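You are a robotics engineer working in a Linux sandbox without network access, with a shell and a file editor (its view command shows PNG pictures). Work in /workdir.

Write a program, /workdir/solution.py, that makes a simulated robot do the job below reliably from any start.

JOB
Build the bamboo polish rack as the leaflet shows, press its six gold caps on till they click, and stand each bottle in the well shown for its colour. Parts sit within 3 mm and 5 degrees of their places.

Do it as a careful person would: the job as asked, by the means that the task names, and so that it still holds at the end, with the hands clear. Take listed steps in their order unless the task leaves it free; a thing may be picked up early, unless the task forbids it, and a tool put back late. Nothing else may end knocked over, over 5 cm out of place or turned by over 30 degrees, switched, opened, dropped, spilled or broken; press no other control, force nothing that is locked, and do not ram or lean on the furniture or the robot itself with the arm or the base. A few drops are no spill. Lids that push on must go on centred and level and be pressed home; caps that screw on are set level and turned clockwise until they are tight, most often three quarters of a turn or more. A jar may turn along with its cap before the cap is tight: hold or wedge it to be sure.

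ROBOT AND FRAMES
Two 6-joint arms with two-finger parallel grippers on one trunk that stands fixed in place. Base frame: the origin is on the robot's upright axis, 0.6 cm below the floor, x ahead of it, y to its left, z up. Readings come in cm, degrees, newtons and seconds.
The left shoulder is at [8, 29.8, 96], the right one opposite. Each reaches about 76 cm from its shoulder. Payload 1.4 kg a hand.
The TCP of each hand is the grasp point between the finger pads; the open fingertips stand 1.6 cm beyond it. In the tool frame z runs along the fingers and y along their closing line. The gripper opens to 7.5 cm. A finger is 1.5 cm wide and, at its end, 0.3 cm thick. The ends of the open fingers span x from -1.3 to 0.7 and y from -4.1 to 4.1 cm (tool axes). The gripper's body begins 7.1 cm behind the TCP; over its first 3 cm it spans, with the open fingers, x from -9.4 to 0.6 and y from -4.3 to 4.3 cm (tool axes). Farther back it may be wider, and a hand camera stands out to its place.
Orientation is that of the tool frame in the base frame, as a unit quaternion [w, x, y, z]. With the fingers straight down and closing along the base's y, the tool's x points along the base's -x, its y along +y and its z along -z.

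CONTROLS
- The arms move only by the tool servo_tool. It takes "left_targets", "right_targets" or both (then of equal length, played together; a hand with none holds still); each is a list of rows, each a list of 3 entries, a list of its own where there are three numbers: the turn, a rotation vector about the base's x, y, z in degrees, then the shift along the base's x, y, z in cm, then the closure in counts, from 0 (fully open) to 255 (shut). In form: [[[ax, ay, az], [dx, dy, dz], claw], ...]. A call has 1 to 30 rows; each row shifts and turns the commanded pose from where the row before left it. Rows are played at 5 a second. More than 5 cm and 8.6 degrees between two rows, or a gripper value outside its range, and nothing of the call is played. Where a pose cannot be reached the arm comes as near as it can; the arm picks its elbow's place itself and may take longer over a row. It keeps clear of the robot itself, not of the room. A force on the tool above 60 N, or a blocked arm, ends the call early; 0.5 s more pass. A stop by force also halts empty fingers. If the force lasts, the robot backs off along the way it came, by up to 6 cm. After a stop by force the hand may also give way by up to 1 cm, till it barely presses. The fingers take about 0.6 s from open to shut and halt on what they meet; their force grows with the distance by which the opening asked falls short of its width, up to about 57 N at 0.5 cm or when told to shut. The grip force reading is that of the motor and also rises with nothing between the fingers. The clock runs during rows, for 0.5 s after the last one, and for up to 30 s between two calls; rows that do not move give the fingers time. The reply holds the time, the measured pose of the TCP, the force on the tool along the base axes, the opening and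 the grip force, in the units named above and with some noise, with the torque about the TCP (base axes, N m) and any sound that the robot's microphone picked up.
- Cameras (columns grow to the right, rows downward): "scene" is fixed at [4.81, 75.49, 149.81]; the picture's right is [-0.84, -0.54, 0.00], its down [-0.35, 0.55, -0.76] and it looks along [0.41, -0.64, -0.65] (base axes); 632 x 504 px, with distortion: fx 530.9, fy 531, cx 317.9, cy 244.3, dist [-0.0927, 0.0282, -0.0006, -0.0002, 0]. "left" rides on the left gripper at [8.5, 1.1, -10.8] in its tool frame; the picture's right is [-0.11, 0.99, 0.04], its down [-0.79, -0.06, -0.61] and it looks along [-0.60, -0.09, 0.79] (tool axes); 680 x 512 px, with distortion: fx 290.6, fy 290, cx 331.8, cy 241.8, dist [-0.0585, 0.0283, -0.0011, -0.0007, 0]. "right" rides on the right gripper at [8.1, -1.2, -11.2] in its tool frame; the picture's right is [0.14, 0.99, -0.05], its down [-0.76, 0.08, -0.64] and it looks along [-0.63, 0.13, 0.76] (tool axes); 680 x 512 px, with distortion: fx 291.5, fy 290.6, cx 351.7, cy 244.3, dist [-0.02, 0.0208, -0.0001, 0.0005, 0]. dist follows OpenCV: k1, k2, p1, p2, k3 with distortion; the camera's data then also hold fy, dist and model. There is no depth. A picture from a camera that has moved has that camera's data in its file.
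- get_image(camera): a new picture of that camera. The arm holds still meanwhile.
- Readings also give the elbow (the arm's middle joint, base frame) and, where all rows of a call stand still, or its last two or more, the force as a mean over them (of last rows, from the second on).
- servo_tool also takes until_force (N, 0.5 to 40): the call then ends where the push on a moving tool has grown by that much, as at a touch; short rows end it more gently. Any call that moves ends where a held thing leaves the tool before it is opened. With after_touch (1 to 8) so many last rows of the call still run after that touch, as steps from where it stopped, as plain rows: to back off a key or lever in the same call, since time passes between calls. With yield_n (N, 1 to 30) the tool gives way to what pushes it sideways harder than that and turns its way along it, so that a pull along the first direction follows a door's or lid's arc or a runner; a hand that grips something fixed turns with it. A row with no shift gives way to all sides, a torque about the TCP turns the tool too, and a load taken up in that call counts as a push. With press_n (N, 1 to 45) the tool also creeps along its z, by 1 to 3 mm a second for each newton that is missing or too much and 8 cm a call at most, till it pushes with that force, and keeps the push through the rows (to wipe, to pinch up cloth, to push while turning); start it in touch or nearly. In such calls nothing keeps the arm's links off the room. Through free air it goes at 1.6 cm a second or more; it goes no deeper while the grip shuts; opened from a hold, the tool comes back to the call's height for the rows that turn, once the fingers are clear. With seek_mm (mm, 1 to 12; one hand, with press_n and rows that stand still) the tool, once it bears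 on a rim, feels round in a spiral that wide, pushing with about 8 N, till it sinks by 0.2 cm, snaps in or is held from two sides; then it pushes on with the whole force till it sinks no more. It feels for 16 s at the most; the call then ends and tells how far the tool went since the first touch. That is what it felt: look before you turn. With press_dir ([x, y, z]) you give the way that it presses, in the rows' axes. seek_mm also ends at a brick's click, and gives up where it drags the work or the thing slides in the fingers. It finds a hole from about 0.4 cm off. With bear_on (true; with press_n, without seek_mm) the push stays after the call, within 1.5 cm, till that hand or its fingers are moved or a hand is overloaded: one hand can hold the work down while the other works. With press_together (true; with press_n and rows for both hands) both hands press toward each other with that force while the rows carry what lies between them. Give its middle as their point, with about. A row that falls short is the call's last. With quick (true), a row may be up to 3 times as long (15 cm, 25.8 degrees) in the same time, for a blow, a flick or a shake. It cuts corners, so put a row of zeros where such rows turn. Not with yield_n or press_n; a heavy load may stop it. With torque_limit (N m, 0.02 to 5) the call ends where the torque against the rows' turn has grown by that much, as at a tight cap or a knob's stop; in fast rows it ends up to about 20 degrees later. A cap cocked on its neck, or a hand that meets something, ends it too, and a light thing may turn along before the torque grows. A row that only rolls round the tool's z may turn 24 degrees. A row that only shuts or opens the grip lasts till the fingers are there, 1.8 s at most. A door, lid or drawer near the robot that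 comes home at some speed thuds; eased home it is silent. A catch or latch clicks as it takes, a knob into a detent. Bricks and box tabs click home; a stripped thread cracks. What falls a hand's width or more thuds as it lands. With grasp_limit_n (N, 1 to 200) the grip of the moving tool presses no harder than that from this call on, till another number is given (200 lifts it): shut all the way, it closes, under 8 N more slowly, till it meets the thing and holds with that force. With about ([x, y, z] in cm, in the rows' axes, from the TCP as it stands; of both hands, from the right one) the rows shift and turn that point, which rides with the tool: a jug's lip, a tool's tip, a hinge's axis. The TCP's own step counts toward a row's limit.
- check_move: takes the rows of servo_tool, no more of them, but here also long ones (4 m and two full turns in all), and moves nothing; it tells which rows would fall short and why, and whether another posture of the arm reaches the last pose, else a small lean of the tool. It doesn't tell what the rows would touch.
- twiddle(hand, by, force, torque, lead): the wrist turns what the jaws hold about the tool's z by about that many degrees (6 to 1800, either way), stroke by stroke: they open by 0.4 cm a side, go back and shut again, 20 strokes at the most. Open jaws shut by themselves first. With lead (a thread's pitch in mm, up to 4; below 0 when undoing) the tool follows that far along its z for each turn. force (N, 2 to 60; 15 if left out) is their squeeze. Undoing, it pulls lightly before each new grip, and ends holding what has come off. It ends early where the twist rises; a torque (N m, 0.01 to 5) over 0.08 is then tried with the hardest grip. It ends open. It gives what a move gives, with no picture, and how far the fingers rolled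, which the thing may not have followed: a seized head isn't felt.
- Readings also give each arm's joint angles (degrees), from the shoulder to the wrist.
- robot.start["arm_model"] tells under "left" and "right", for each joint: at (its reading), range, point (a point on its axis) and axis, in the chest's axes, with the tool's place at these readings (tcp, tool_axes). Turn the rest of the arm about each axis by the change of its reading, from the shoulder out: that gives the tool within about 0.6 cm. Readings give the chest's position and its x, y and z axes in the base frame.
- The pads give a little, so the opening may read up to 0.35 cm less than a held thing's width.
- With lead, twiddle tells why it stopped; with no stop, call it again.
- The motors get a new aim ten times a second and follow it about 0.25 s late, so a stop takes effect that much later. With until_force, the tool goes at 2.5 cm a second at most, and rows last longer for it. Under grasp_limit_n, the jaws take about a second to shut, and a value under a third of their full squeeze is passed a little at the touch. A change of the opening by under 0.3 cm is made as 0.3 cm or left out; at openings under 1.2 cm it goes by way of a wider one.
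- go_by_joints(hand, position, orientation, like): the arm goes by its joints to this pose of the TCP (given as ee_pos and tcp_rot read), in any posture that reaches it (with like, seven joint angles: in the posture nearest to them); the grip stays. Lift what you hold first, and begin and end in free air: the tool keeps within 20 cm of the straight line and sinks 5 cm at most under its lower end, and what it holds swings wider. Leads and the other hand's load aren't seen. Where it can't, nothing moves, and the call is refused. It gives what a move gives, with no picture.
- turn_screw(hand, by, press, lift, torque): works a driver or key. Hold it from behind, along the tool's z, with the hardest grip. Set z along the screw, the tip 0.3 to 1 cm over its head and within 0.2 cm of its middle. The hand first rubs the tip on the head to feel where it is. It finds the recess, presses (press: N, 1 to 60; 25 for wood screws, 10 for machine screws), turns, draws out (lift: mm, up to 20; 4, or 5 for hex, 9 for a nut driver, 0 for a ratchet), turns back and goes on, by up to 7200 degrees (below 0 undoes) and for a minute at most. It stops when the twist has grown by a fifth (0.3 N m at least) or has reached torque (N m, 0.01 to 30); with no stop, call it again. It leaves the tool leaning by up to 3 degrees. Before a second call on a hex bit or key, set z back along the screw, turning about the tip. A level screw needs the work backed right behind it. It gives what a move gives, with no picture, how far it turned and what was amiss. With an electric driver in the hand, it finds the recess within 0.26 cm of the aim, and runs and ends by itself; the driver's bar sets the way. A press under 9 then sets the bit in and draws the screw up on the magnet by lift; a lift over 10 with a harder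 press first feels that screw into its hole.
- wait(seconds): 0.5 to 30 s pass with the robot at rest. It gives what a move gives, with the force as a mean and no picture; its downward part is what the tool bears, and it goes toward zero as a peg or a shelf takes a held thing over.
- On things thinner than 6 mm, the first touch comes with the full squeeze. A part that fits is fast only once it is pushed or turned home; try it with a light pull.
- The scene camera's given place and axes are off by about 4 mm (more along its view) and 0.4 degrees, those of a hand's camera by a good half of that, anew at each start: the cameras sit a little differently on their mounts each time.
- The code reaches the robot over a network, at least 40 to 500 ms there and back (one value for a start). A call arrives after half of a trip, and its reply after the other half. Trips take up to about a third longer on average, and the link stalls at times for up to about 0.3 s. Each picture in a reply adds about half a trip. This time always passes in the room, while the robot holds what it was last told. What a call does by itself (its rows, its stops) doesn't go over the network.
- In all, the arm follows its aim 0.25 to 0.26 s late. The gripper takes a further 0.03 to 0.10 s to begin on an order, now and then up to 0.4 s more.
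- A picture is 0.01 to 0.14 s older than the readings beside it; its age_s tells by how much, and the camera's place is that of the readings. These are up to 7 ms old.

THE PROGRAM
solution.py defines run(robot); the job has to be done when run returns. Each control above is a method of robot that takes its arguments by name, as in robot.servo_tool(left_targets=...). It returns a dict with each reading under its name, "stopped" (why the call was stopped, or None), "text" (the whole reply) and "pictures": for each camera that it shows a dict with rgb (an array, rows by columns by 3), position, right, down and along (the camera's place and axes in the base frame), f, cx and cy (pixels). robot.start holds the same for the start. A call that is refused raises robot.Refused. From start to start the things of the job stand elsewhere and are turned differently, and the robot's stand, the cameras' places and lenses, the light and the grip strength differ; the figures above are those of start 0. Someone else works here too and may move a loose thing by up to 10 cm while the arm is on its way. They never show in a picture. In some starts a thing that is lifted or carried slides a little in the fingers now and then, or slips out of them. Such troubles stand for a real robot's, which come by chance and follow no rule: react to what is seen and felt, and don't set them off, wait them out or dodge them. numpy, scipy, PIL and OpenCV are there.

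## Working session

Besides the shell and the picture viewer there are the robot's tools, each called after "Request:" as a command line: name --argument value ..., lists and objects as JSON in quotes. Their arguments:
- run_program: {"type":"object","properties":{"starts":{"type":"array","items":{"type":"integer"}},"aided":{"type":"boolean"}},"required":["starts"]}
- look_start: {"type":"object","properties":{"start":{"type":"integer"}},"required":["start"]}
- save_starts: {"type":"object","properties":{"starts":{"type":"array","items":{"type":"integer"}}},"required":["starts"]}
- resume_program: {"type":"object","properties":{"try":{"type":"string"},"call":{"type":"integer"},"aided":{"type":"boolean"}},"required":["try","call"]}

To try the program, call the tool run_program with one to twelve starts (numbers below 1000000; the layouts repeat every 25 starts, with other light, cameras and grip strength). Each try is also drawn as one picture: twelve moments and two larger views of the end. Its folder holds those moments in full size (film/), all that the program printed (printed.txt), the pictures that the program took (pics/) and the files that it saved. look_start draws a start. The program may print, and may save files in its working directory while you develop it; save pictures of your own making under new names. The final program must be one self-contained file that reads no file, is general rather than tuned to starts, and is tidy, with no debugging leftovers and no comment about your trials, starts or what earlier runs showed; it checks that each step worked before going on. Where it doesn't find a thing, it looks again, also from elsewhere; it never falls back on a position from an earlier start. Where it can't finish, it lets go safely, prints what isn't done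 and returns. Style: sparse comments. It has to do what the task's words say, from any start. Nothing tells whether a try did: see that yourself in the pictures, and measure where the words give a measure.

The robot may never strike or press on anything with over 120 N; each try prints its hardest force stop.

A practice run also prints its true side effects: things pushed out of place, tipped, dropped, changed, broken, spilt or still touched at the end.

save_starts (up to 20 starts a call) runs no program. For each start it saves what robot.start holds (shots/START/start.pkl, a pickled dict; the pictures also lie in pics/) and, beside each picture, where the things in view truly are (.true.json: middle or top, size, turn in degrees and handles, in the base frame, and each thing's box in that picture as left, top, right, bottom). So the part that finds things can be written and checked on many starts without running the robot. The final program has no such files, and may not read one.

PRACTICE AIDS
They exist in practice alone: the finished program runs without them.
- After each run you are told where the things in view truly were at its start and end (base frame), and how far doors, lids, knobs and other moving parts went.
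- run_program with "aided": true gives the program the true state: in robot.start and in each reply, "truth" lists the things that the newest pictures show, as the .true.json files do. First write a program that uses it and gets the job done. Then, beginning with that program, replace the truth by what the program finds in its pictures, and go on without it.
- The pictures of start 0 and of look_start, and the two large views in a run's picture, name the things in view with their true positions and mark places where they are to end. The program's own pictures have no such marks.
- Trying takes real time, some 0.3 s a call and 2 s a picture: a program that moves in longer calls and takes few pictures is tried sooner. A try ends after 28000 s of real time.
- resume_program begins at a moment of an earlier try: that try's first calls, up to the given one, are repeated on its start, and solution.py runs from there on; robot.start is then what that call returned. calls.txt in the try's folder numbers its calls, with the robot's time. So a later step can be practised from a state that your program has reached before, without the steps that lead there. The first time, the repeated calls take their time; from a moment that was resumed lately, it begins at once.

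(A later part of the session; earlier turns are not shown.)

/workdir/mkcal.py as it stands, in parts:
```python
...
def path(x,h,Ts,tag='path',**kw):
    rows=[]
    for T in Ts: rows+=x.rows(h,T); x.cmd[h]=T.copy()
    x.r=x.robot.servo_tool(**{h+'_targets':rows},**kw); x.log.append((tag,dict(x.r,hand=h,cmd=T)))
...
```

Request:
run_program --starts '[200,201,202,204,205,206,207,208,209,263]' --aided false

```text
start 200: the program ran to its end; ended at 976 s after 564 calls; force stops 0; side effects: none; picture: runs/070_start200/film.png
truly, at the start (base frame, cm): rack base middle [52.5, 11.2, 76.0], turned -95.0 degrees; stepped side middle [55.8, 33.6, 80.4], turned 172.0 degrees; stepped side middle [60.8, 32.9, 80.4], turned 172.0 degrees; bamboo shelf middle [39.2, -20.6, 75.7], turned -85.0 degrees; gel polish bottle middle [30.8, 42.7, 78.5], turned -165.0 degrees; gel polish bottle middle [50.8, 44.0, 78.5], turned -157.0 degrees; gel polish bottle middle [38.9, 40.6, 78.5], turned 64.0 degrees; bamboo shelf middle [48.3, -20.8, 75.7], turned -79.0 degrees; gel polish bottle middle [44.3, 26.9, 78.5], turned 14.0 degrees; gel polish bottle middle [38.1, 16.7, 78.5], turned -96.0 degrees; gel polish bottle middle [30.0, 16.4, 78.5], turned -70.0 degrees; bamboo shelf middle [57.1, -18.7, 75.7], turned -88.0 degrees; gel polish bottle middle [33.3, 33.1, 78.5], turned 95.0 degrees; gel polish bottle middle [31.8, 26.7, 78.5], turned -74.0 degrees; gel polish bottle middle [33.7, 13.2, 78.5], turned -72.0 degrees; locking cap middle [63.9, -13.0, 75.9], turned -94.0 degrees
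truly, at the end (base frame, cm): rack base middle [42.0, 14.5, 76.0], turned -103.0 degrees; stepped side middle [40.0, 5.6, 80.6], turned -102.0 degrees; stepped side middle [43.9, 23.3, 80.6], turned -102.0 degrees; bamboo shelf middle [37.2, 15.5, 79.1], turned -103.0 degrees; gel polish bottle middle [38.3, 20.3, 82.3], turned 151.0 degrees; gel polish bottle middle [37.3, 15.5, 82.3], turned 179.0 degrees; gel polish bottle middle [36.2, 10.9, 82.3], turned 37.0 degrees; bamboo shelf middle [41.9, 14.5, 81.6], turned -103.0 degrees; gel polish bottle middle [43.0, 19.3, 84.8], turned 3.0 degrees; gel polish bottle middle [42.0, 14.5, 84.8], turned -97.0 degrees; gel polish bottle middle [40.9, 9.8, 84.8], turned -58.0 degrees; bamboo shelf middle [46.6, 13.4, 84.1], turned -103.0 degrees; gel polish bottle middle [47.7, 18.1, 87.3], turned 67.0 degrees; gel polish bottle middle [46.6, 13.4, 87.3], turned -100.0 degrees; gel polish bottle middle [45.6, 8.7, 87.3], turned -73.0 degrees; locking cap middle [43.9, 23.3, 82.9], turned -31.0 degrees

start 201: the program ran to its end; ended at 787 s after 513 calls; force stops 0; side effects: none; picture: runs/070_start201/film.png
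truly, at the start (base frame, cm): rack base middle [45.7, 0.7, 74.6], turned -83.0 degrees; stepped side middle [49.4, 28.2, 79.1], turned -164.0 degrees; stepped side middle [54.2, 29.6, 79.1], turned -164.0 degrees; bamboo shelf middle [32.1, -25.7, 74.4], turned -81.0 degrees; gel polish bottle middle [30.4, 34.5, 77.2], turned 55.0 degrees; gel polish bottle middle [30.4, 14.8, 77.2], turned 177.0 degrees; gel polish bottle middle [23.0, 19.4, 77.2], turned -110.0 degrees; bamboo shelf middle [41.5, -24.8, 74.4], turned -80.0 degrees; gel polish bottle middle [35.1, 30.7, 77.2], turned -147.0 degrees; gel polish bottle middle [37.9, 23.0, 77.2], turned 145.0 degrees; gel polish bottle middle [25.7, 40.5, 77.2], turned 89.0 degrees; bamboo shelf middle [48.4, -23.8, 74.4], turned -79.0 degrees; gel polish bottle middle [25.0, 24.2, 77.2], turned 151.0 degrees; gel polish bottle middle [32.6, 24.2, 77.2], turned 56.0 degrees; gel polish bottle middle [22.5, 10.4, 77.2], turned -122.0 degrees; locking cap middle [59.9, -35.9, 74.6], turned -13.0 degrees
truly, at the end (base frame, cm): rack base middle [41.3, 1.0, 74.6], turned -90.0 degrees; stepped side middle [41.3, -8.1, 79.3], turned -90.0 degrees; stepped side middle [41.3, 10.1, 79.3], turned -90.0 degrees; bamboo shelf middle [36.4, 1.0, 77.8], turned 90.0 degrees; gel polish bottle middle [36.4, 5.8, 80.9], turned -53.0 degrees; gel polish bottle middle [36.4, 1.0, 80.9], turned 129.0 degrees; gel polish bottle middle [36.4, -3.9, 80.9], turned 165.0 degrees; bamboo shelf middle [41.2, 1.0, 80.3], turned 90.0 degrees; gel polish bottle middle [41.3, 5.8, 83.4], turned 135.0 degrees; gel polish bottle middle [41.2, 1.0, 83.4], turned 84.0 degrees; gel polish bottle middle [41.2, -3.9, 83.4], turned -47.0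 degrees; bamboo shelf middle [46.0, 1.0, 82.8], turned 90.0 degrees; gel polish bottle middle [46.0, 5.9, 86.0], turned -139.0 degrees; gel polish bottle middle [46.0, 1.0, 86.0], turned 56.0 degrees; gel polish bottle middle [46.0, -3.9, 86.0], turned -85.0 degrees; locking cap middle [36.5, 10.0, 79.1], turned 16.0 degrees

start 202: the program ran to its end; ended at 895 s after 529 calls; force stops 0; side effects: none; picture: runs/070_start202/film.png
truly, at the start (base frame, cm): rack base middle [46.5, -9.7, 75.8], turned -71.0 degrees; stepped side middle [49.4, 19.6, 80.1], turned 152.0 degrees; stepped side middle [53.7, 17.4, 80.1], turned 152.0 degrees; bamboo shelf middle [32.1, -35.0, 75.6], turned -95.0 degrees; gel polish bottle middle [40.5, 20.5, 78.3], turned 133.0 degrees; gel polish bottle middle [41.8, 37.5, 78.3], turned -129.0 degrees; gel polish bottle middle [31.2, 20.0, 78.3], turned 59.0 degrees; bamboo shelf middle [41.0, -36.3, 75.6], turned -84.0 degrees; gel polish bottle middle [45.2, 22.9, 78.3], turned -33.0 degrees; gel polish bottle middle [29.0, 28.2, 78.3], turned -97.0 degrees; gel polish bottle middle [29.9, 5.7, 78.3], turned 138.0 degrees; bamboo shelf middle [49.9, -34.9, 75.6], turned -98.0 degrees; gel polish bottle middle [32.4, 11.2, 78.3], turned -143.0 degrees; gel polish bottle middle [45.6, 32.2, 78.3], turned 1.0 degrees; gel polish bottle middle [28.4, 14.8, 78.3], turned 31.0 degrees; locking cap middle [68.9, -38.7, 75.8], turned 115.0 degrees
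truly, at the end (base frame, cm): rack base middle [40.7, -7.0, 75.8], turned -79.0 degrees; stepped side middle [42.4, -15.6, 80.3], turned -79.0 degrees; stepped side middle [39.0, 1.6, 80.3], turned -79.0 degrees; bamboo shelf middle [36.1, -7.8, 78.9], turned 101.0 degrees; gel polish bottle middle [35.2, -3.3, 81.9], turned 83.0 degrees; gel polish bottle middle [36.0, -7.8, 81.9], turned 155.0 degrees; gel polish bottle middle [36.9, -12.5, 81.9], turned 23.0 degrees; bamboo shelf middle [40.6, -7.0, 81.3], turned 101.0 degrees; gel polish bottle middle [39.8, -2.5, 84.4], turned -82.0 degrees; gel polish bottle middle [40.7, -7.0, 84.4], turned -85.0 degrees; gel polish bottle middle [41.6, -11.6, 84.4], turned 91.0 degrees; bamboo shelf middle [45.2, -6.2, 83.7], turned -79.0 degrees; gel polish bottle middle [44.4, -1.6, 86.8], turned -165.0 degrees; gel polish bottle middle [45.3, -6.2, 86.8], turned -47.0 degrees; gel polish bottle middle [46.2, -10.7, 86.8], turned -14.0 degrees; locking cap middle [34.5, 0.8, 80.2], turned 169.0 degrees

start 204: the program ran to its end; ended at 952 s after 595 calls; force stops 0; side effects: none; picture: runs/070_start204/film.png
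truly, at the start (base frame, cm): rack base middle [50.5, -3.1, 76.2], turned -78.0 degrees; stepped side middle [53.5, 24.1, 80.6], turned 160.0 degrees; stepped side middle [58.1, 22.4, 80.6], turned 160.0 degrees; bamboo shelf middle [35.3, -37.6, 75.9], turned -74.0 degrees; gel polish bottle middle [31.8, 27.0, 78.7], turned -92.0 degrees; gel polish bottle middle [36.6, 23.4, 78.7], turned 134.0 degrees; gel polish bottle middle [37.5, 8.6, 78.7], turned -114.0 degrees; bamboo shelf middle [43.4, -32.6, 75.9], turned -83.0 degrees; gel polish bottle middle [29.0, 11.5, 78.7], turned -86.0 degrees; gel polish bottle middle [38.2, 14.6, 78.7], turned 40.0 degrees; gel polish bottle middle [46.4, 39.4, 78.7], turned 125.0 degrees; bamboo shelf middle [51.0, -31.7, 75.9], turned -88.0 degrees; gel polish bottle middle [36.6, 31.0, 78.7], turned 84.0 degrees; gel polish bottle middle [30.3, -2.0, 78.7], turned 71.0 degrees; gel polish bottle middle [37.2, 38.6, 78.7], turned 161.0 degrees; locking cap middle [61.6, -37.7, 76.1], turned -120.0 degrees
truly, at the end (base frame, cm): rack base middle [39.9, -6.5, 76.2], turned -79.0 degrees; stepped side middle [41.6, -15.2, 80.7], turned -79.0 degrees; stepped side middle [38.1, 2.2, 80.7], turned -79.0 degrees; bamboo shelf middle [35.2, -7.4, 79.3], turned 101.0 degrees; gel polish bottle middle [34.2, -2.9, 82.4], turned -169.0 degrees; gel polish bottle middle [35.1, -7.5, 82.4], turned 73.0 degrees; gel polish bottle middle [36.2, -12.1, 82.4], turned -154.0 degrees; bamboo shelf middle [39.8, -6.5, 81.7], turned 101.0 degrees; gel polish bottle middle [38.9, -1.9, 84.8], turned -117.0 degrees; gel polish bottle middle [39.8, -6.5, 84.8], turned 18.0 degrees; gel polish bottle middle [40.8, -11.2, 84.8], turned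 51.0 degrees; bamboo shelf middle [44.5, -5.6, 84.2], turned 101.0 degrees; gel polish bottle middle [43.6, -1.0, 87.3], turned 21.0 degrees; gel polish bottle middle [44.5, -5.7, 87.3], turned 79.0 degrees; gel polish bottle middle [45.4, -10.3, 87.3], turned 70.0 degrees; locking cap middle [46.3, -14.3, 85.5], turned -93.0 degrees
Trying again: a part isn't where it was.

start 205: the program ran to its end; ended at 1052 s after 684 calls; force stops 0; side effects: none; picture: runs/070_start205/film.png
truly, at the start (base frame, cm): rack base middle [53.5, 11.1, 74.9], turned -70.0 degrees; stepped side middle [57.6, 37.4, 79.3], turned -152.0 degrees; stepped side middle [62.0, 39.6, 79.3], turned -153.0 degrees; bamboo shelf middle [40.4, -24.6, 74.7], turned -90.0 degrees; gel polish bottle middle [36.5, 17.7, 77.4], turned -104.0 degrees; gel polish bottle middle [36.9, 26.2, 77.4], turned -176.0 degrees; gel polish bottle middle [34.2, 46.8, 77.4], turned 2.0 degrees; bamboo shelf middle [51.9, -21.0, 74.7], turned -79.0 degrees; gel polish bottle middle [49.7, 52.0, 77.4], turned -6.0 degrees; gel polish bottle middle [42.0, 39.8, 77.4], turned -124.0 degrees; gel polish bottle middle [35.4, -0.9, 77.4], turned 62.0 degrees; bamboo shelf middle [59.7, -18.7, 74.7], turned -77.0 degrees; gel polish bottle middle [33.4, 21.2, 77.4], turned 41.0 degrees; gel polish bottle middle [38.9, 32.3, 77.4], turned 87.0 degrees; gel polish bottle middle [33.8, 34.0, 77.4], turned 75.0 degrees; locking cap middle [65.2, -30.7, 74.9], turned 131.0 degrees
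truly, at the end (base frame, cm): rack base middle [41.0, 17.2, 74.9], turned -86.0 degrees; stepped side middle [41.5, 8.4, 79.4], turned -87.0 degrees; stepped side middle [40.4, 26.0, 79.4], turned -86.0 degrees; bamboo shelf middle [36.2, 17.0, 78.0], turned -86.0 degrees; gel polish bottle middle [35.9, 21.7, 81.1], turned -81.0 degrees; gel polish bottle middle [36.2, 17.0, 81.1], turned 173.0 degrees; gel polish bottle middle [36.5, 12.2, 81.1], turned -103.0 degrees; bamboo shelf middle [40.9, 17.3, 80.4], turned 93.0 degrees; gel polish bottle middle [40.7, 21.9, 83.5], turned -31.0 degrees; gel polish bottle middle [40.9, 17.3, 83.5], turned -136.0 degrees; gel polish bottle middle [41.2, 12.6, 83.5], turned 94.0 degrees; bamboo shelf middle [45.5, 17.5, 82.8], turned -87.0 degrees; gel polish bottle middle [45.3, 22.1, 85.9], turned 47.0 degrees; gel polish bottle middle [45.5, 17.5, 85.9], turned 48.0 degrees; gel polish bottle middle [45.9, 12.7, 85.9], turned 38.0 degrees; locking cap middle [46.1, 8.7, 84.2], turned -165.0 degrees

start 206: the program ran to its end; ended at 979 s after 598 calls; force stops 0; side effects: none; picture: runs/070_start206/film.png
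truly, at the start (base frame, cm): rack base middle [50.6, 2.0, 75.7], turned -93.0 degrees; stepped side middle [57.3, 27.4, 80.1], turned 179.0 degrees; stepped side middle [62.3, 27.4, 80.1], turned 179.0 degrees; bamboo shelf middle [31.2, -24.6, 75.5], turned -96.0 degrees; gel polish bottle middle [31.2, -5.4, 78.2], turned -44.0 degrees; gel polish bottle middle [39.7, 20.3, 78.2], turned 168.0 degrees; gel polish bottle middle [36.4, 24.3, 78.2], turned -163.0 degrees; bamboo shelf middle [39.5, -28.7, 75.5], turned -99.0 degrees; gel polish bottle middle [34.3, 29.3, 78.2], turned -169.0 degrees; gel polish bottle middle [32.8, 17.2, 78.2], turned 104.0 degrees; gel polish bottle middle [46.0, 27.4, 78.2], turned 86.0 degrees; bamboo shelf middle [47.5, -28.4, 75.5], turned -90.0 degrees; gel polish bottle middle [44.3, 35.8, 78.2], turned 100.0 degrees; gel polish bottle middle [39.9, 29.2, 78.2], turned 142.0 degrees; gel polish bottle middle [52.4, 47.1, 78.2], turned 102.0 degrees; locking cap middle [63.0, -25.6, 75.7], turned 77.0 degrees
truly, at the end (base frame, cm): rack base middle [42.1, 0.5, 75.7], turned -92.0 degrees; stepped side middle [41.7, -8.4, 80.3], turned -92.0 degrees; stepped side middle [42.3, 9.4, 80.3], turned -92.0 degrees; bamboo shelf middle [37.2, 0.6, 78.8], turned -92.0 degrees; gel polish bottle middle [37.3, 5.5, 82.0], turned -13.0 degrees; gel polish bottle middle [37.1, 0.6, 82.0], turned 114.0 degrees; gel polish bottle middle [37.0, -4.1, 82.0], turned 132.0 degrees; bamboo shelf middle [42.0, 0.5, 81.3], turned -92.0 degrees; gel polish bottle middle [42.1, 5.2, 84.4], turned 116.0 degrees; gel polish bottle middle [41.9, 0.5, 84.4], turned 57.0 degrees; gel polish bottle middle [41.8, -4.3, 84.4], turned 37.0 degrees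; bamboo shelf middle [46.7, 0.4, 83.8], turned -92.0 degrees; gel polish bottle middle [46.8, 5.1, 86.9], turned 66.0 degrees; gel polish bottle middle [46.7, 0.3, 86.9], turned 98.0 degrees; gel polish bottle middle [46.6, -4.4, 86.9], turned 42.0 degrees; locking cap middle [42.3, 9.4, 82.6], turned 87.0 degrees

start 207: the program ran to its end; ended at 1085 s after 610 calls; force stops 0; side effects: none; picture: runs/070_start207/film.png
truly, at the start (base frame, cm): rack base middle [46.4, -1.1, 76.2], turned -84.0 degrees; stepped side middle [49.1, 29.8, 80.7], turned -152.0 degrees; stepped side middle [53.5, 32.2, 80.7], turned -152.0 degrees; bamboo shelf middle [34.1, -30.3, 76.0], turned -78.0 degrees; gel polish bottle middle [33.6, 24.7, 78.8], turned -46.0 degrees; gel polish bottle middle [40.4, 25.4, 78.8], turned -87.0 degrees; gel polish bottle middle [24.8, 37.5, 78.8], turned -130.0 degrees; bamboo shelf middle [41.4, -27.6, 76.0], turned -85.0 degrees; gel polish bottle middle [36.3, 40.2, 78.8], turned -169.0 degrees; gel polish bottle middle [31.9, 14.8, 78.8], turned 59.0 degrees; gel polish bottle middle [31.5, 32.6, 78.8], turned -25.0 degrees; bamboo shelf middle [49.0, -27.0, 76.0], turned -88.0 degrees; gel polish bottle middle [25.3, 14.4, 78.8], turned -155.0 degrees; gel polish bottle middle [28.3, 29.2, 78.8], turned 166.0 degrees; gel polish bottle middle [41.1, 34.0, 78.8], turned 47.0 degrees; locking cap middle [28.8, -15.0, 76.1], turned -7.0 degrees
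truly, at the end (base frame, cm): rack base middle [41.7, -1.1, 76.2], turned -93.0 degrees; stepped side middle [41.3, -10.3, 80.9], turned -93.0 degrees; stepped side middle [42.1, 8.0, 80.9], turned -93.0 degrees; bamboo shelf middle [36.7, -0.9, 79.4], turned 87.0 degrees; gel polish bottle middle [37.0, 4.0, 82.6], turned -111.0 degrees; gel polish bottle middle [36.7, -1.0, 82.6], turned -158.0 degrees; gel polish bottle middle [36.5, -5.8, 82.6], turned 151.0 degrees; bamboo shelf middle [41.6, -1.2, 81.9], turned 87.0 degrees; gel polish bottle middle [41.8, 3.7, 85.1], turned 100.0 degrees; gel polish bottle middle [41.6, -1.2, 85.1], turned 7.0 degrees; gel polish bottle middle [41.4, -6.1, 85.1], turned -130.0 degrees; bamboo shelf middle [46.5, -1.4, 84.5], turned -93.0 degrees; gel polish bottle middle [46.7, 3.5, 87.7], turned -84.0 degrees; gel polish bottle middle [46.5, -1.4, 87.7], turned 48.0 degrees; gel polish bottle middle [46.3, -6.3, 87.7], turned -5.0 degrees; locking cap middle [47.0, 7.8, 85.8], turned 39.0 degrees
Trying again: a part isn't where it was.

start 208: the program ran to its end; ended at 954 s after 548 calls; force stops 0; side effects: none; picture: runs/070_start208/film.png
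truly, at the start (base frame, cm): rack base middle [44.3, 8.3, 75.5], turned -97.0 degrees; stepped side middle [48.1, 35.8, 79.9], turned -168.0 degrees; stepped side middle [53.0, 36.9, 79.9], turned -168.0 degrees; bamboo shelf middle [31.1, -15.8, 75.2], turned -78.0 degrees; gel polish bottle middle [31.6, 35.3, 78.0], turned -7.0 degrees; gel polish bottle middle [25.8, 34.9, 78.0], turned -13.0 degrees; gel polish bottle middle [40.4, 43.6, 78.0], turned -134.0 degrees; bamboo shelf middle [39.3, -22.1, 75.2], turned -83.0 degrees; gel polish bottle middle [36.3, 46.4, 78.0], turned -84.0 degrees; gel polish bottle middle [36.1, 32.9, 78.0], turned -30.0 degrees; gel polish bottle middle [24.5, 44.1, 78.0], turned 120.0 degrees; bamboo shelf middle [48.4, -17.5, 75.2], turned -75.0 degrees; gel polish bottle middle [39.7, 51.4, 78.0], turned 164.0 degrees; gel polish bottle middle [22.8, 51.0, 78.0], turned 141.0 degrees; gel polish bottle middle [32.9, 24.3, 78.0], turned 102.0 degrees; locking cap middle [57.6, -25.8, 75.4], turned 168.0 degrees
truly, at the end (base frame, cm): rack base middle [38.3, 7.2, 75.5], turned -98.0 degrees; stepped side middle [37.1, -1.7, 80.1], turned -98.0 degrees; stepped side middle [39.5, 16.1, 80.1], turned -98.0 degrees; bamboo shelf middle [33.5, 7.9, 78.6], turned -98.0 degrees; gel polish bottle middle [34.2, 12.5, 81.7], turned -29.0 degrees; gel polish bottle middle [33.5, 7.8, 81.7], turned -120.0 degrees; gel polish bottle middle [32.8, 3.1, 81.7], turned 124.0 degrees; bamboo shelf middle [38.2, 7.2, 81.0], turned -98.0 degrees; gel polish bottle middle [39.0, 11.9, 84.2], turned -122.0 degrees; gel polish bottle middle [38.3, 7.2, 84.2], turned -39.0 degrees; gel polish bottle middle [37.6, 2.5, 84.2], turned 94.0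 degrees; bamboo shelf middle [43.0, 6.6, 83.5], turned -98.0 degrees; gel polish bottle middle [43.6, 11.3, 86.7], turned 99.0 degrees; gel polish bottle middle [43.0, 6.5, 86.7], turned 165.0 degrees; gel polish bottle middle [42.3, 1.8, 86.7], turned 57.0 degrees; locking cap middle [41.8, -2.4, 84.9], turned -128.0 degrees
Trying again: the left arm was stopped: stopped in row 5 (left hand): the held thing left the tool; the commanded pose is now the measured one.

start 209: the program ran to its end; ended at 964 s after 615 calls; force stops 0; side effects: none; picture: runs/070_start209/film.png
truly, at the start (base frame, cm): rack base middle [43.7, -11.4, 74.5], turned -96.0 degrees; stepped side middle [49.4, 13.9, 79.1], turned 171.0 degrees; stepped side middle [54.5, 13.1, 79.1], turned 171.0 degrees; bamboo shelf middle [27.7, -35.4, 74.3], turned -90.0 degrees; gel polish bottle middle [29.0, 30.6, 77.1], turned 66.0 degrees; gel polish bottle middle [41.6, 21.4, 77.1], turned 93.0 degrees; gel polish bottle middle [28.7, 25.5, 77.1], turned 36.0 degrees; bamboo shelf middle [35.4, -37.7, 74.3], turned -95.0 degrees; gel polish bottle middle [31.7, 16.9, 77.1], turned -120.0 degrees; gel polish bottle middle [26.4, 15.6, 77.1], turned 180.0 degrees; gel polish bottle middle [30.4, 12.0, 77.1], turned -93.0 degrees; bamboo shelf middle [43.6, -38.2, 74.3], turned -105.0 degrees; gel polish bottle middle [46.2, 32.8, 77.1], turned 41.0 degrees; gel polish bottle middle [34.1, 26.6, 77.1], turned -110.0 degrees; gel polish bottle middle [27.9, 4.5, 77.1], turned 108.0 degrees; locking cap middle [57.0, -34.2, 74.4], turned 33.0 degrees
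truly, at the end (base frame, cm): rack base middle [38.8, -11.7, 74.5], turned -81.0 degrees; stepped side middle [40.2, -20.9, 79.3], turned -81.0 degrees; stepped side middle [37.2, -2.5, 79.3], turned -81.0 degrees; bamboo shelf middle [33.7, -12.5, 77.7], turned 99.0 degrees; gel polish bottle middle [32.9, -7.6, 81.0], turned -27.0 degrees; gel polish bottle middle [33.7, -12.5, 81.0], turned 41.0 degrees; gel polish bottle middle [34.5, -17.5, 81.0], turned 43.0 degrees; bamboo shelf middle [38.6, -11.7, 80.3], turned 99.0 degrees; gel polish bottle middle [37.8, -6.8, 83.6], turned -157.0 degrees; gel polish bottle middle [38.7, -11.7, 83.6], turned 114.0 degrees; gel polish bottle middle [39.5, -16.6, 83.6], turned -125.0 degrees; bamboo shelf middle [43.6, -10.9, 82.9], turned -81.0 degrees; gel polish bottle middle [42.9, -6.0, 86.2], turned -39.0 degrees; gel polish bottle middle [43.6, -10.9, 86.2], turned 130.0 degrees; gel polish bottle middle [44.4, -15.8, 86.2], turned 134.0 degrees; locking cap middle [32.3, -3.3, 79.1], turned 131.0 degrees
Trying again: the right arm was stopped: stopped in row 8 (right hand): the held thing left the tool; the commanded pose is now the measured one.

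start 263: the program ran to its end; ended at 984 s after 668 calls; force stops 0; side effects: none; picture: runs/070_start263/film.png
truly, at the start (base frame, cm): rack base middle [47.2, 4.9, 75.0], turned -79.0 degrees; stepped side middle [54.1, 32.9, 79.5], turned 173.0 degrees; stepped side middle [59.1, 32.3, 79.5], turned 173.0 degrees; bamboo shelf middle [35.8, -25.0, 74.7], turned -82.0 degrees; gel polish bottle middle [28.1, 13.3, 77.6], turned -146.0 degrees; gel polish bottle middle [37.4, 42.4, 77.6], turned -39.0 degrees; gel polish bottle middle [27.6, 20.6, 77.6], turned 162.0 degrees; bamboo shelf middle [43.1, -24.0, 74.7], turned -80.0 degrees; gel polish bottle middle [32.9, 15.5, 77.6], turned -76.0 degrees; gel polish bottle middle [32.6, 32.5, 77.6], turned -115.0 degrees; gel polish bottle middle [46.0, 39.9, 77.6], turned 93.0 degrees; bamboo shelf middle [50.5, -23.2, 74.7], turned -81.0 degrees; gel polish bottle middle [29.8, 41.2, 77.6], turned -137.0 degrees; gel polish bottle middle [29.6, 25.8, 77.6], turned -154.0 degrees; gel polish bottle middle [40.7, 22.2, 77.6], turned -74.0 degrees; locking cap middle [59.1, -9.0, 74.9], turned -82.0 degrees
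truly, at the end (base frame, cm): rack base middle [40.7, 3.8, 75.0], turned -92.0 degrees; stepped side middle [40.4, -5.3, 79.7], turned -92.0 degrees; stepped side middle [41.0, 13.0, 79.7], turned -92.0 degrees; bamboo shelf middle [35.8, 4.0, 78.2], turned 88.0 degrees; gel polish bottle middle [35.9, 8.8, 81.4], turned -178.0 degrees; gel polish bottle middle [35.8, 3.9, 81.4], turned -128.0 degrees; gel polish bottle middle [35.6, -0.9, 81.4], turned 130.0 degrees; bamboo shelf middle [40.6, 3.8, 80.7], turned 88.0 degrees; gel polish bottle middle [40.7, 8.7, 83.9], turned -115.0 degrees; gel polish bottle middle [40.6, 3.8, 83.9], turned 168.0 degrees; gel polish bottle middle [40.5, -1.0, 83.9], turned -1.0 degrees; bamboo shelf middle [45.5, 3.7, 83.2], turned 88.0 degrees; gel polish bottle middle [45.6, 8.6, 86.4], turned 172.0 degrees; gel polish bottle middle [45.5, 3.7, 86.4], turned -167.0 degrees; gel polish bottle middle [45.3, -1.2, 86.4], turned -105.0 degrees; locking cap middle [41.0, 13.0, 82.1], turned -71.0 degrees
```

```bash
cd /workdir; for r in $(ls runs | grep ^070); do echo "== $r"; ls runs/$r | tr '\n' ' '; echo; cat runs/$r/printed.txt; done; cat cc.py; python3 cc.py $(ls runs | grep ^070)
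```

```text
== 070_start200
calls.txt film film.png pics printed.txt solution.py 
== 070_start201
calls.txt film film.png pics printed.txt solution.py 
== 070_start202
calls.txt film film.png pics printed.txt solution.py 
== 070_start204
calls.txt film film.png pics printed.txt solution.py 
Trying again: a part isn't where it was.
== 070_start205
calls.txt film film.png pics printed.txt solution.py 
== 070_start206
calls.txt film film.png pics printed.txt solution.py 
== 070_start207
calls.txt film film.png pics printed.txt solution.py 
Trying again: a part isn't where it was.
== 070_start208
calls.txt film film.png pics printed.txt solution.py 
Trying again: the left arm was stopped: stopped in row 5 (left hand): the held thing left the tool; the commanded pose is now the measured one.
== 070_start209
calls.txt film film.png pics printed.txt solution.py 
Trying again: the right arm was stopped: stopped in row 8 (right hand): the held thing left the tool; the commanded pose is now the measured one.
== 070_start263
calls.txt film film.png pics printed.txt solution.py 
# leaflet plan (raw pixels) beside the last hand picture of the rack; works without dev files
from lib import *
def pics(run): return sorted(glob.glob(f'runs/{run}/pics/*.png'),key=lambda f:int(os.path.basename(f).split('_')[0]))
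def plan_crop(files):
    best=(0,None)
    for f in files:
        if 'scene' in f: continue
        im=cv2.imread(f)[::-1,::-1].copy(); L=np.log(im+4.); d=L[...,2]-L[...,0]; m=(d>np.median(d)+0.35).astype(np.uint8)
        for c in cv2.findContours(cv2.morphologyEx(m,cv2.MORPH_CLOSE,np.ones((3,3))),cv2.RETR_LIST,cv2.CHAIN_APPROX_NONE)[0]:
            a=cv2.contourArea(c)
            if not 700<a<15000: continue
            h=cv2.convexHull(c); q=cv2.approxPolyDP(h,.04*cv2.arcLength(h,True),True)[:,0].astype(np.float32)
            if len(q)!=4 or not .9<a/cv2.contourArea(q)<1.15: continue
            if cv2.contourArea(q,True)<0: q=q[::-1]
            q=np.roll(q,-np.argmin(q.sum(1)),0)
            if abs(np.arctan2(*(q[1]-q[0])[::-1]))>.5: continue
            flat=cv2.warpPerspective(im,cv2.getPerspectiveTransform(q.copy(),np.float32([(0,0),(236,0),(236,180),(0,180)])),(237,181))
            y,x=np.mgrid[-24:25,-24:25]; r=np.hypot(x,y); rim,wood=abs(r-15.5)<2,(abs(r-22)<2)&(abs(y)<18)
            C=cv2.filter2D(np.log(flat[...,2]+4.),-1,wood/wood.sum()-rim/rim.sum())
            s=min(C[i-6:i+7,j-6:j+7].max() for i in (37,90,143) for j in (66,118,170))*a**.5
            if s>best[0]: best=(s,flat)
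    return cv2.resize(best[1][:,30:207],(150,190))
tiles=[]
for run in sys.argv[1:]:
    F=pics(run); last=cv2.imread(F[-1])
    t=np.hstack([plan_crop(F[:130]),cv2.resize(last[0:290,170:520][::-1,::-1],(228,190),interpolation=cv2.INTER_AREA)])
    cv2.putText(t,run.split('start')[1],(152,14),0,.5,(0,0,255),2); tiles.append(cv2.copyMakeBorder(t,2,2,4,4,0))
while len(tiles)%3: tiles.append(0*tiles[0])
cv2.imwrite('v/m.png',np.vstack([np.hstack(tiles[i:i+3]) for i in range(0,len(tiles),3)]))
```

View /workdir/v/m.png

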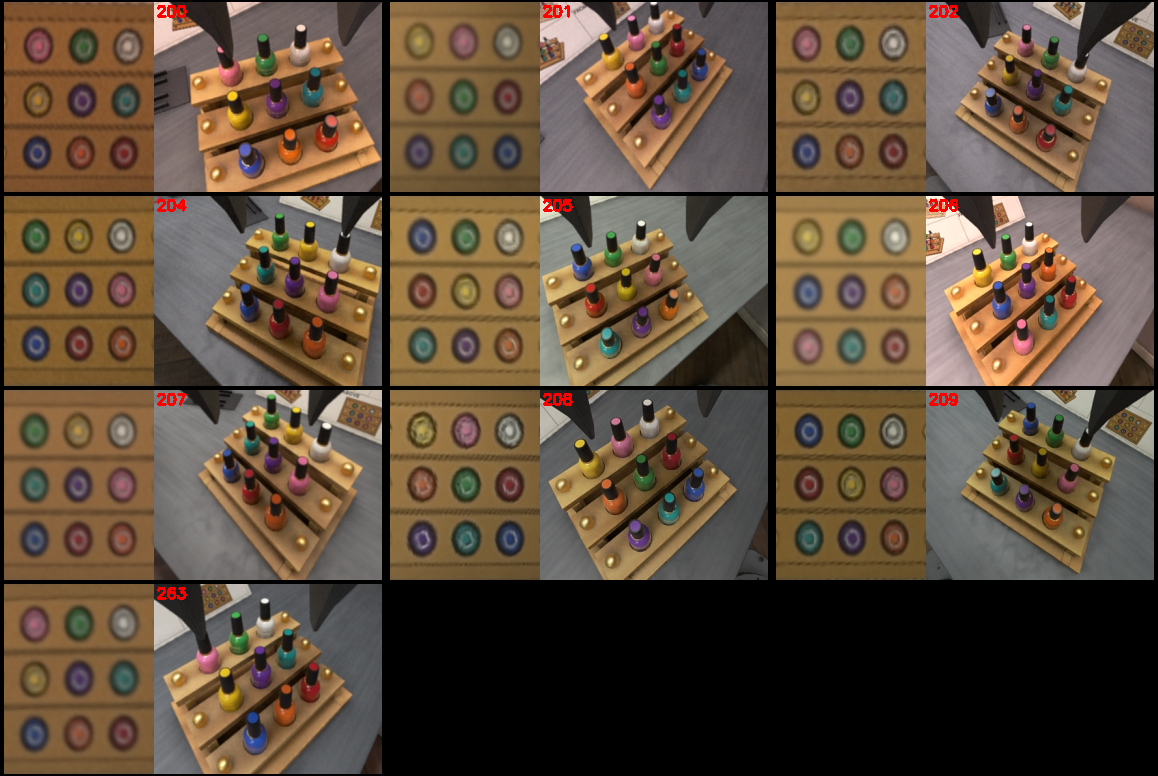

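```bash
cd /workdir && ls runs/070_start200/film; head -5 runs/070_start200/calls.txt | cut -c1-260; for r in $(ls runs | grep ^070); do echo "$r clicks: $(grep -ci click runs/$r/calls.txt) thuds: $(grep -ci thud runs/$r/calls.txt) left: $(grep -ci 'left the tool' runs/$r/calls.txt)"; done
```

```text
00_0s.png
01_37s.png
02_82s.png
03_107s.png
04_163s.png
05_234s.png
06_327s.png
07_464s.png
08_637s.png
09_748s.png
10_880s.png
11_976s.png
1 1.7 s servo_tool
2 3.7 s servo_tool
3 4.0 s get_image
4 6.4 s servo_tool
5 6.7 s get_image
070_start200 clicks: 0 thuds: 0 left: 0
070_start201 clicks: 0 thuds: 0 left: 0
070_start202 clicks: 0 thuds: 0 left: 0
070_start204 clicks: 0 thuds: 0 left: 0
070_start205 clicks: 0 thuds: 0 left: 0
070_start206 clicks: 0 thuds: 0 left: 0
070_start207 clicks: 0 thuds: 0 left: 0
070_start208 clicks: 0 thuds: 0 left: 0
070_start209 clicks: 0 thuds: 0 left: 0
070_start263 clicks: 0 thuds: 0 left: 0
```

View /workdir/runs/070_start209/film.png

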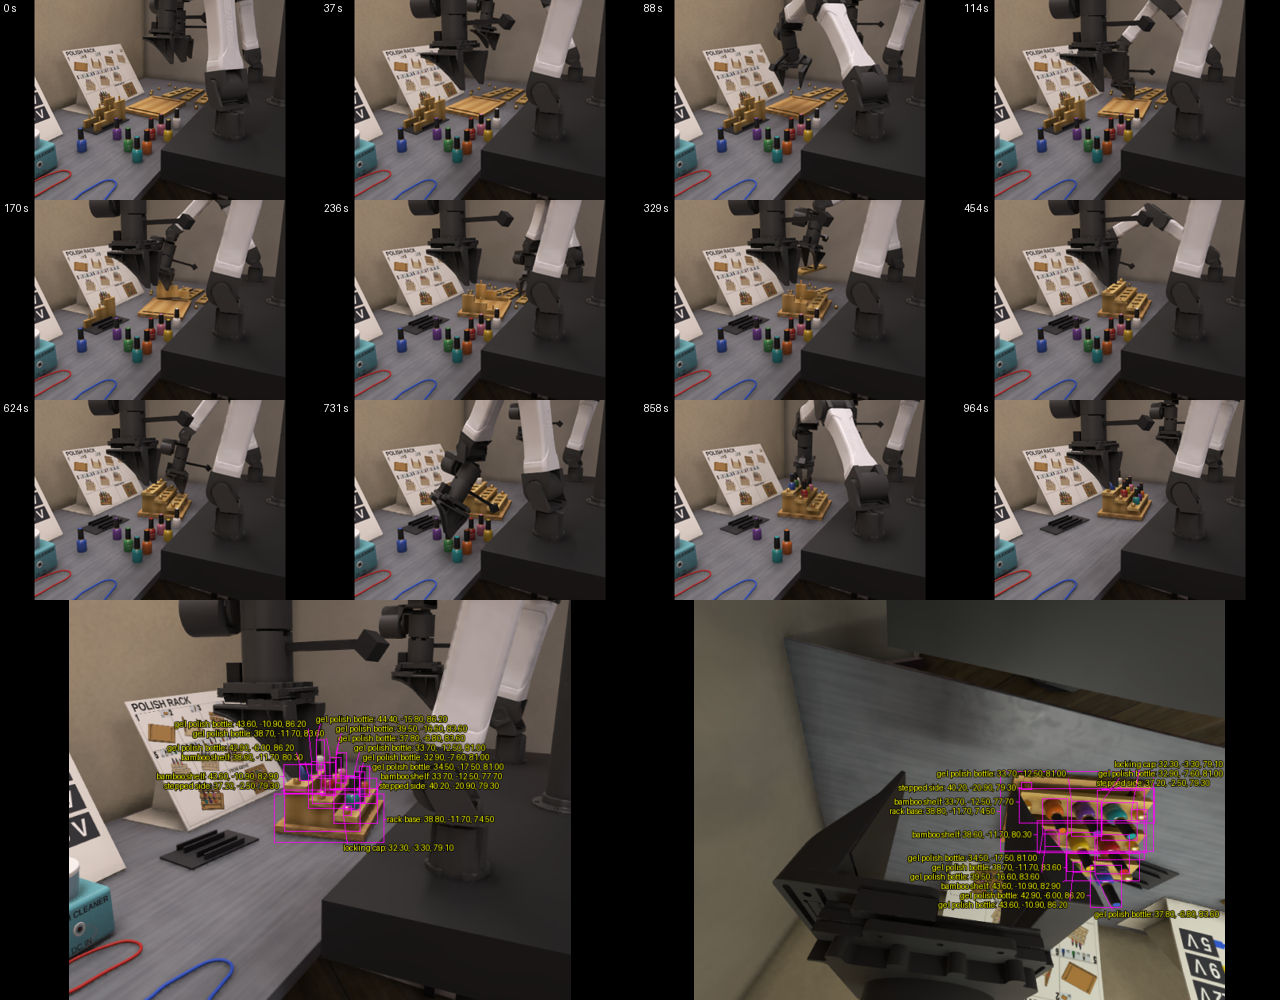

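```bash
cd /workdir && grep -n "Not confirmed\|Not done\|Giving up\|snap\|\.pressed\|clicked" solution.py | head -50; sed -n '/^def run/,$p' solution.py; cat > cc2.py <<'E'
import sys,glob,os,cv2,numpy as np
tiles=[]
for run in sys.argv[1:]:
    F=sorted(glob.glob(f'runs/{run}/pics/*.png'),key=lambda f:int(os.path.basename(f).split('_')[0]))
    F=[f for f in F if 'scene' not in f]
    im=cv2.imread(F[-1])[0:330,140:560][::-1,::-1].copy()
    cv2.putText(im,run.split('start')[1],(5,18),0,.6,(0,0,255),2); tiles.append(im)
while len(tiles)%4: tiles.append(0*tiles[0])
cv2.imwrite('v/m2.png',np.vstack([np.hstack(tiles[i:i+4]) for i in range(0,len(tiles),4)]))
E
python3 cc2.py $(ls runs | grep ^070); cmp solution.py runs/070_start200/solution.py && echo same
```

```text
760:    def snapshot(self, views):
773:        before = self.snapshot([view])
775:        best = self.snapshot([view])
789:                quality, best = other, self.snapshot([view])
1186:        self.clicks += any(sound in reply["text"] for sound in ("snap", "click"))
1287:    def snap(self):
1297:        view = self.snap()
1430:            views.append(arm.snap())
1471:        before = world.snapshot(views)
1475:            attempts.append((np.square(fits).sum(), world.snapshot(views)))
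2499:            print("Not done:", action.__name__.replace("_", " "), *[f"{shape.name} {index}" for shape, *index in places])
2501:            print(f"Not confirmed: no click was heard from cap {index}")
2509:        print(f"Giving up: {trouble}.")
def run(robot):
    job = Job(robot)
    try:
        job.build()
    except Exception as trouble:
        print(f"Giving up: {trouble}.")
        job.let_go()
    job.report()
same
```

View /workdir/v/m2.png

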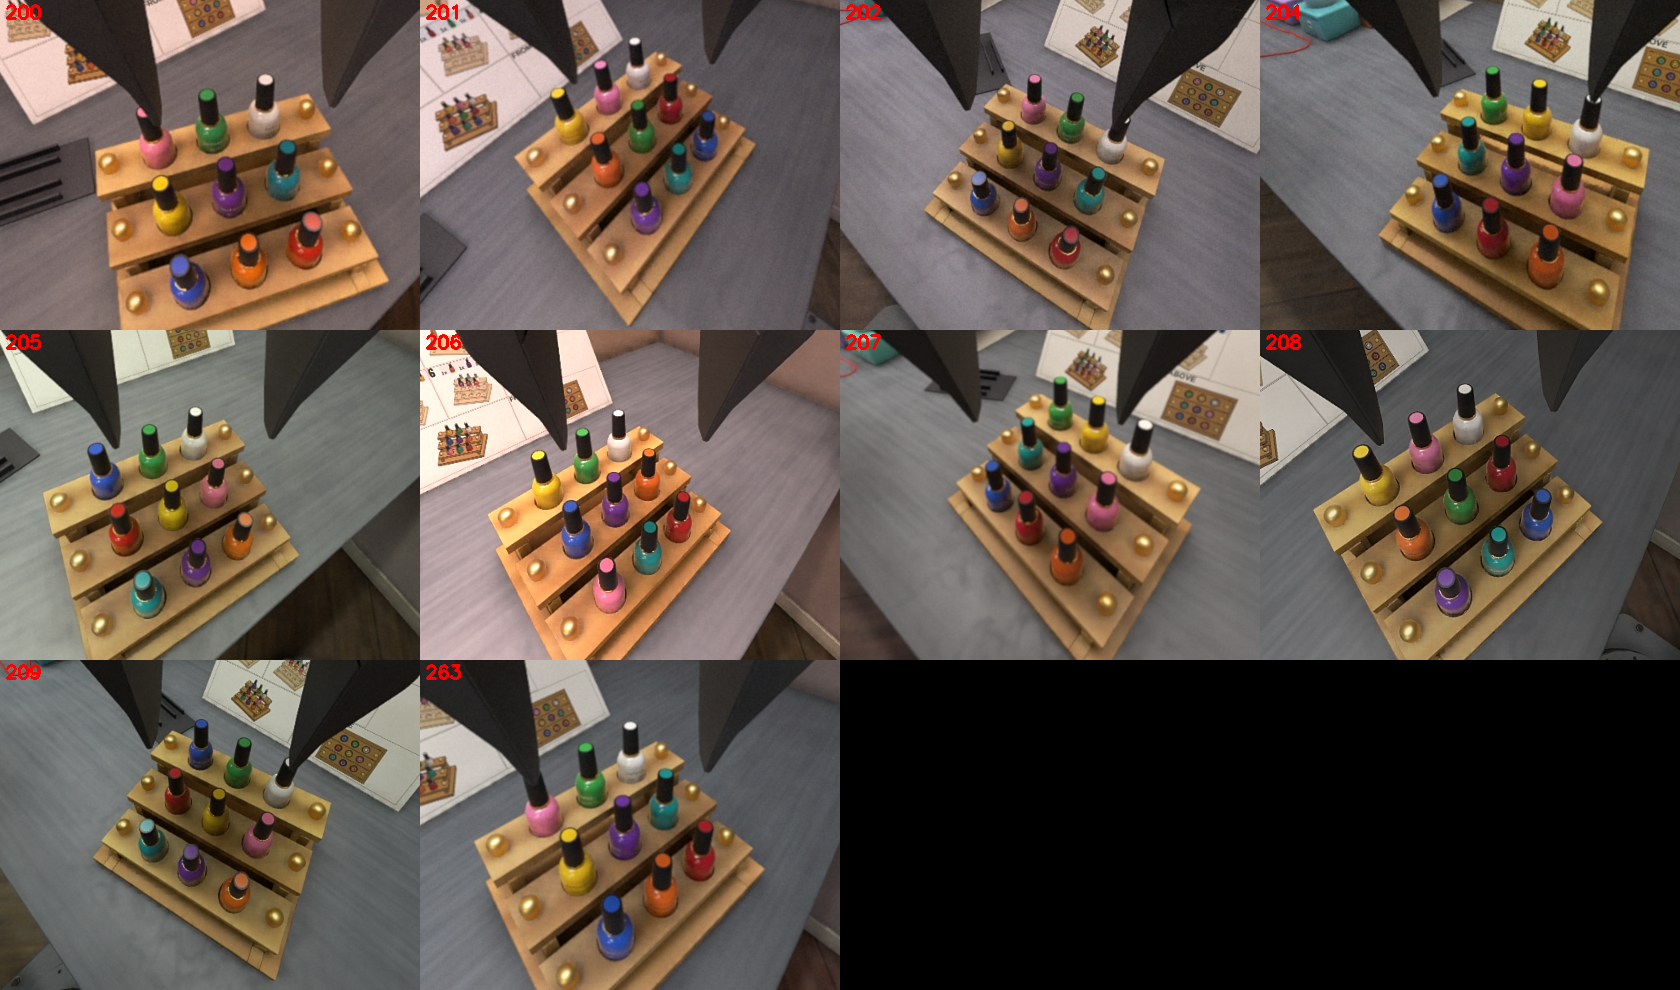

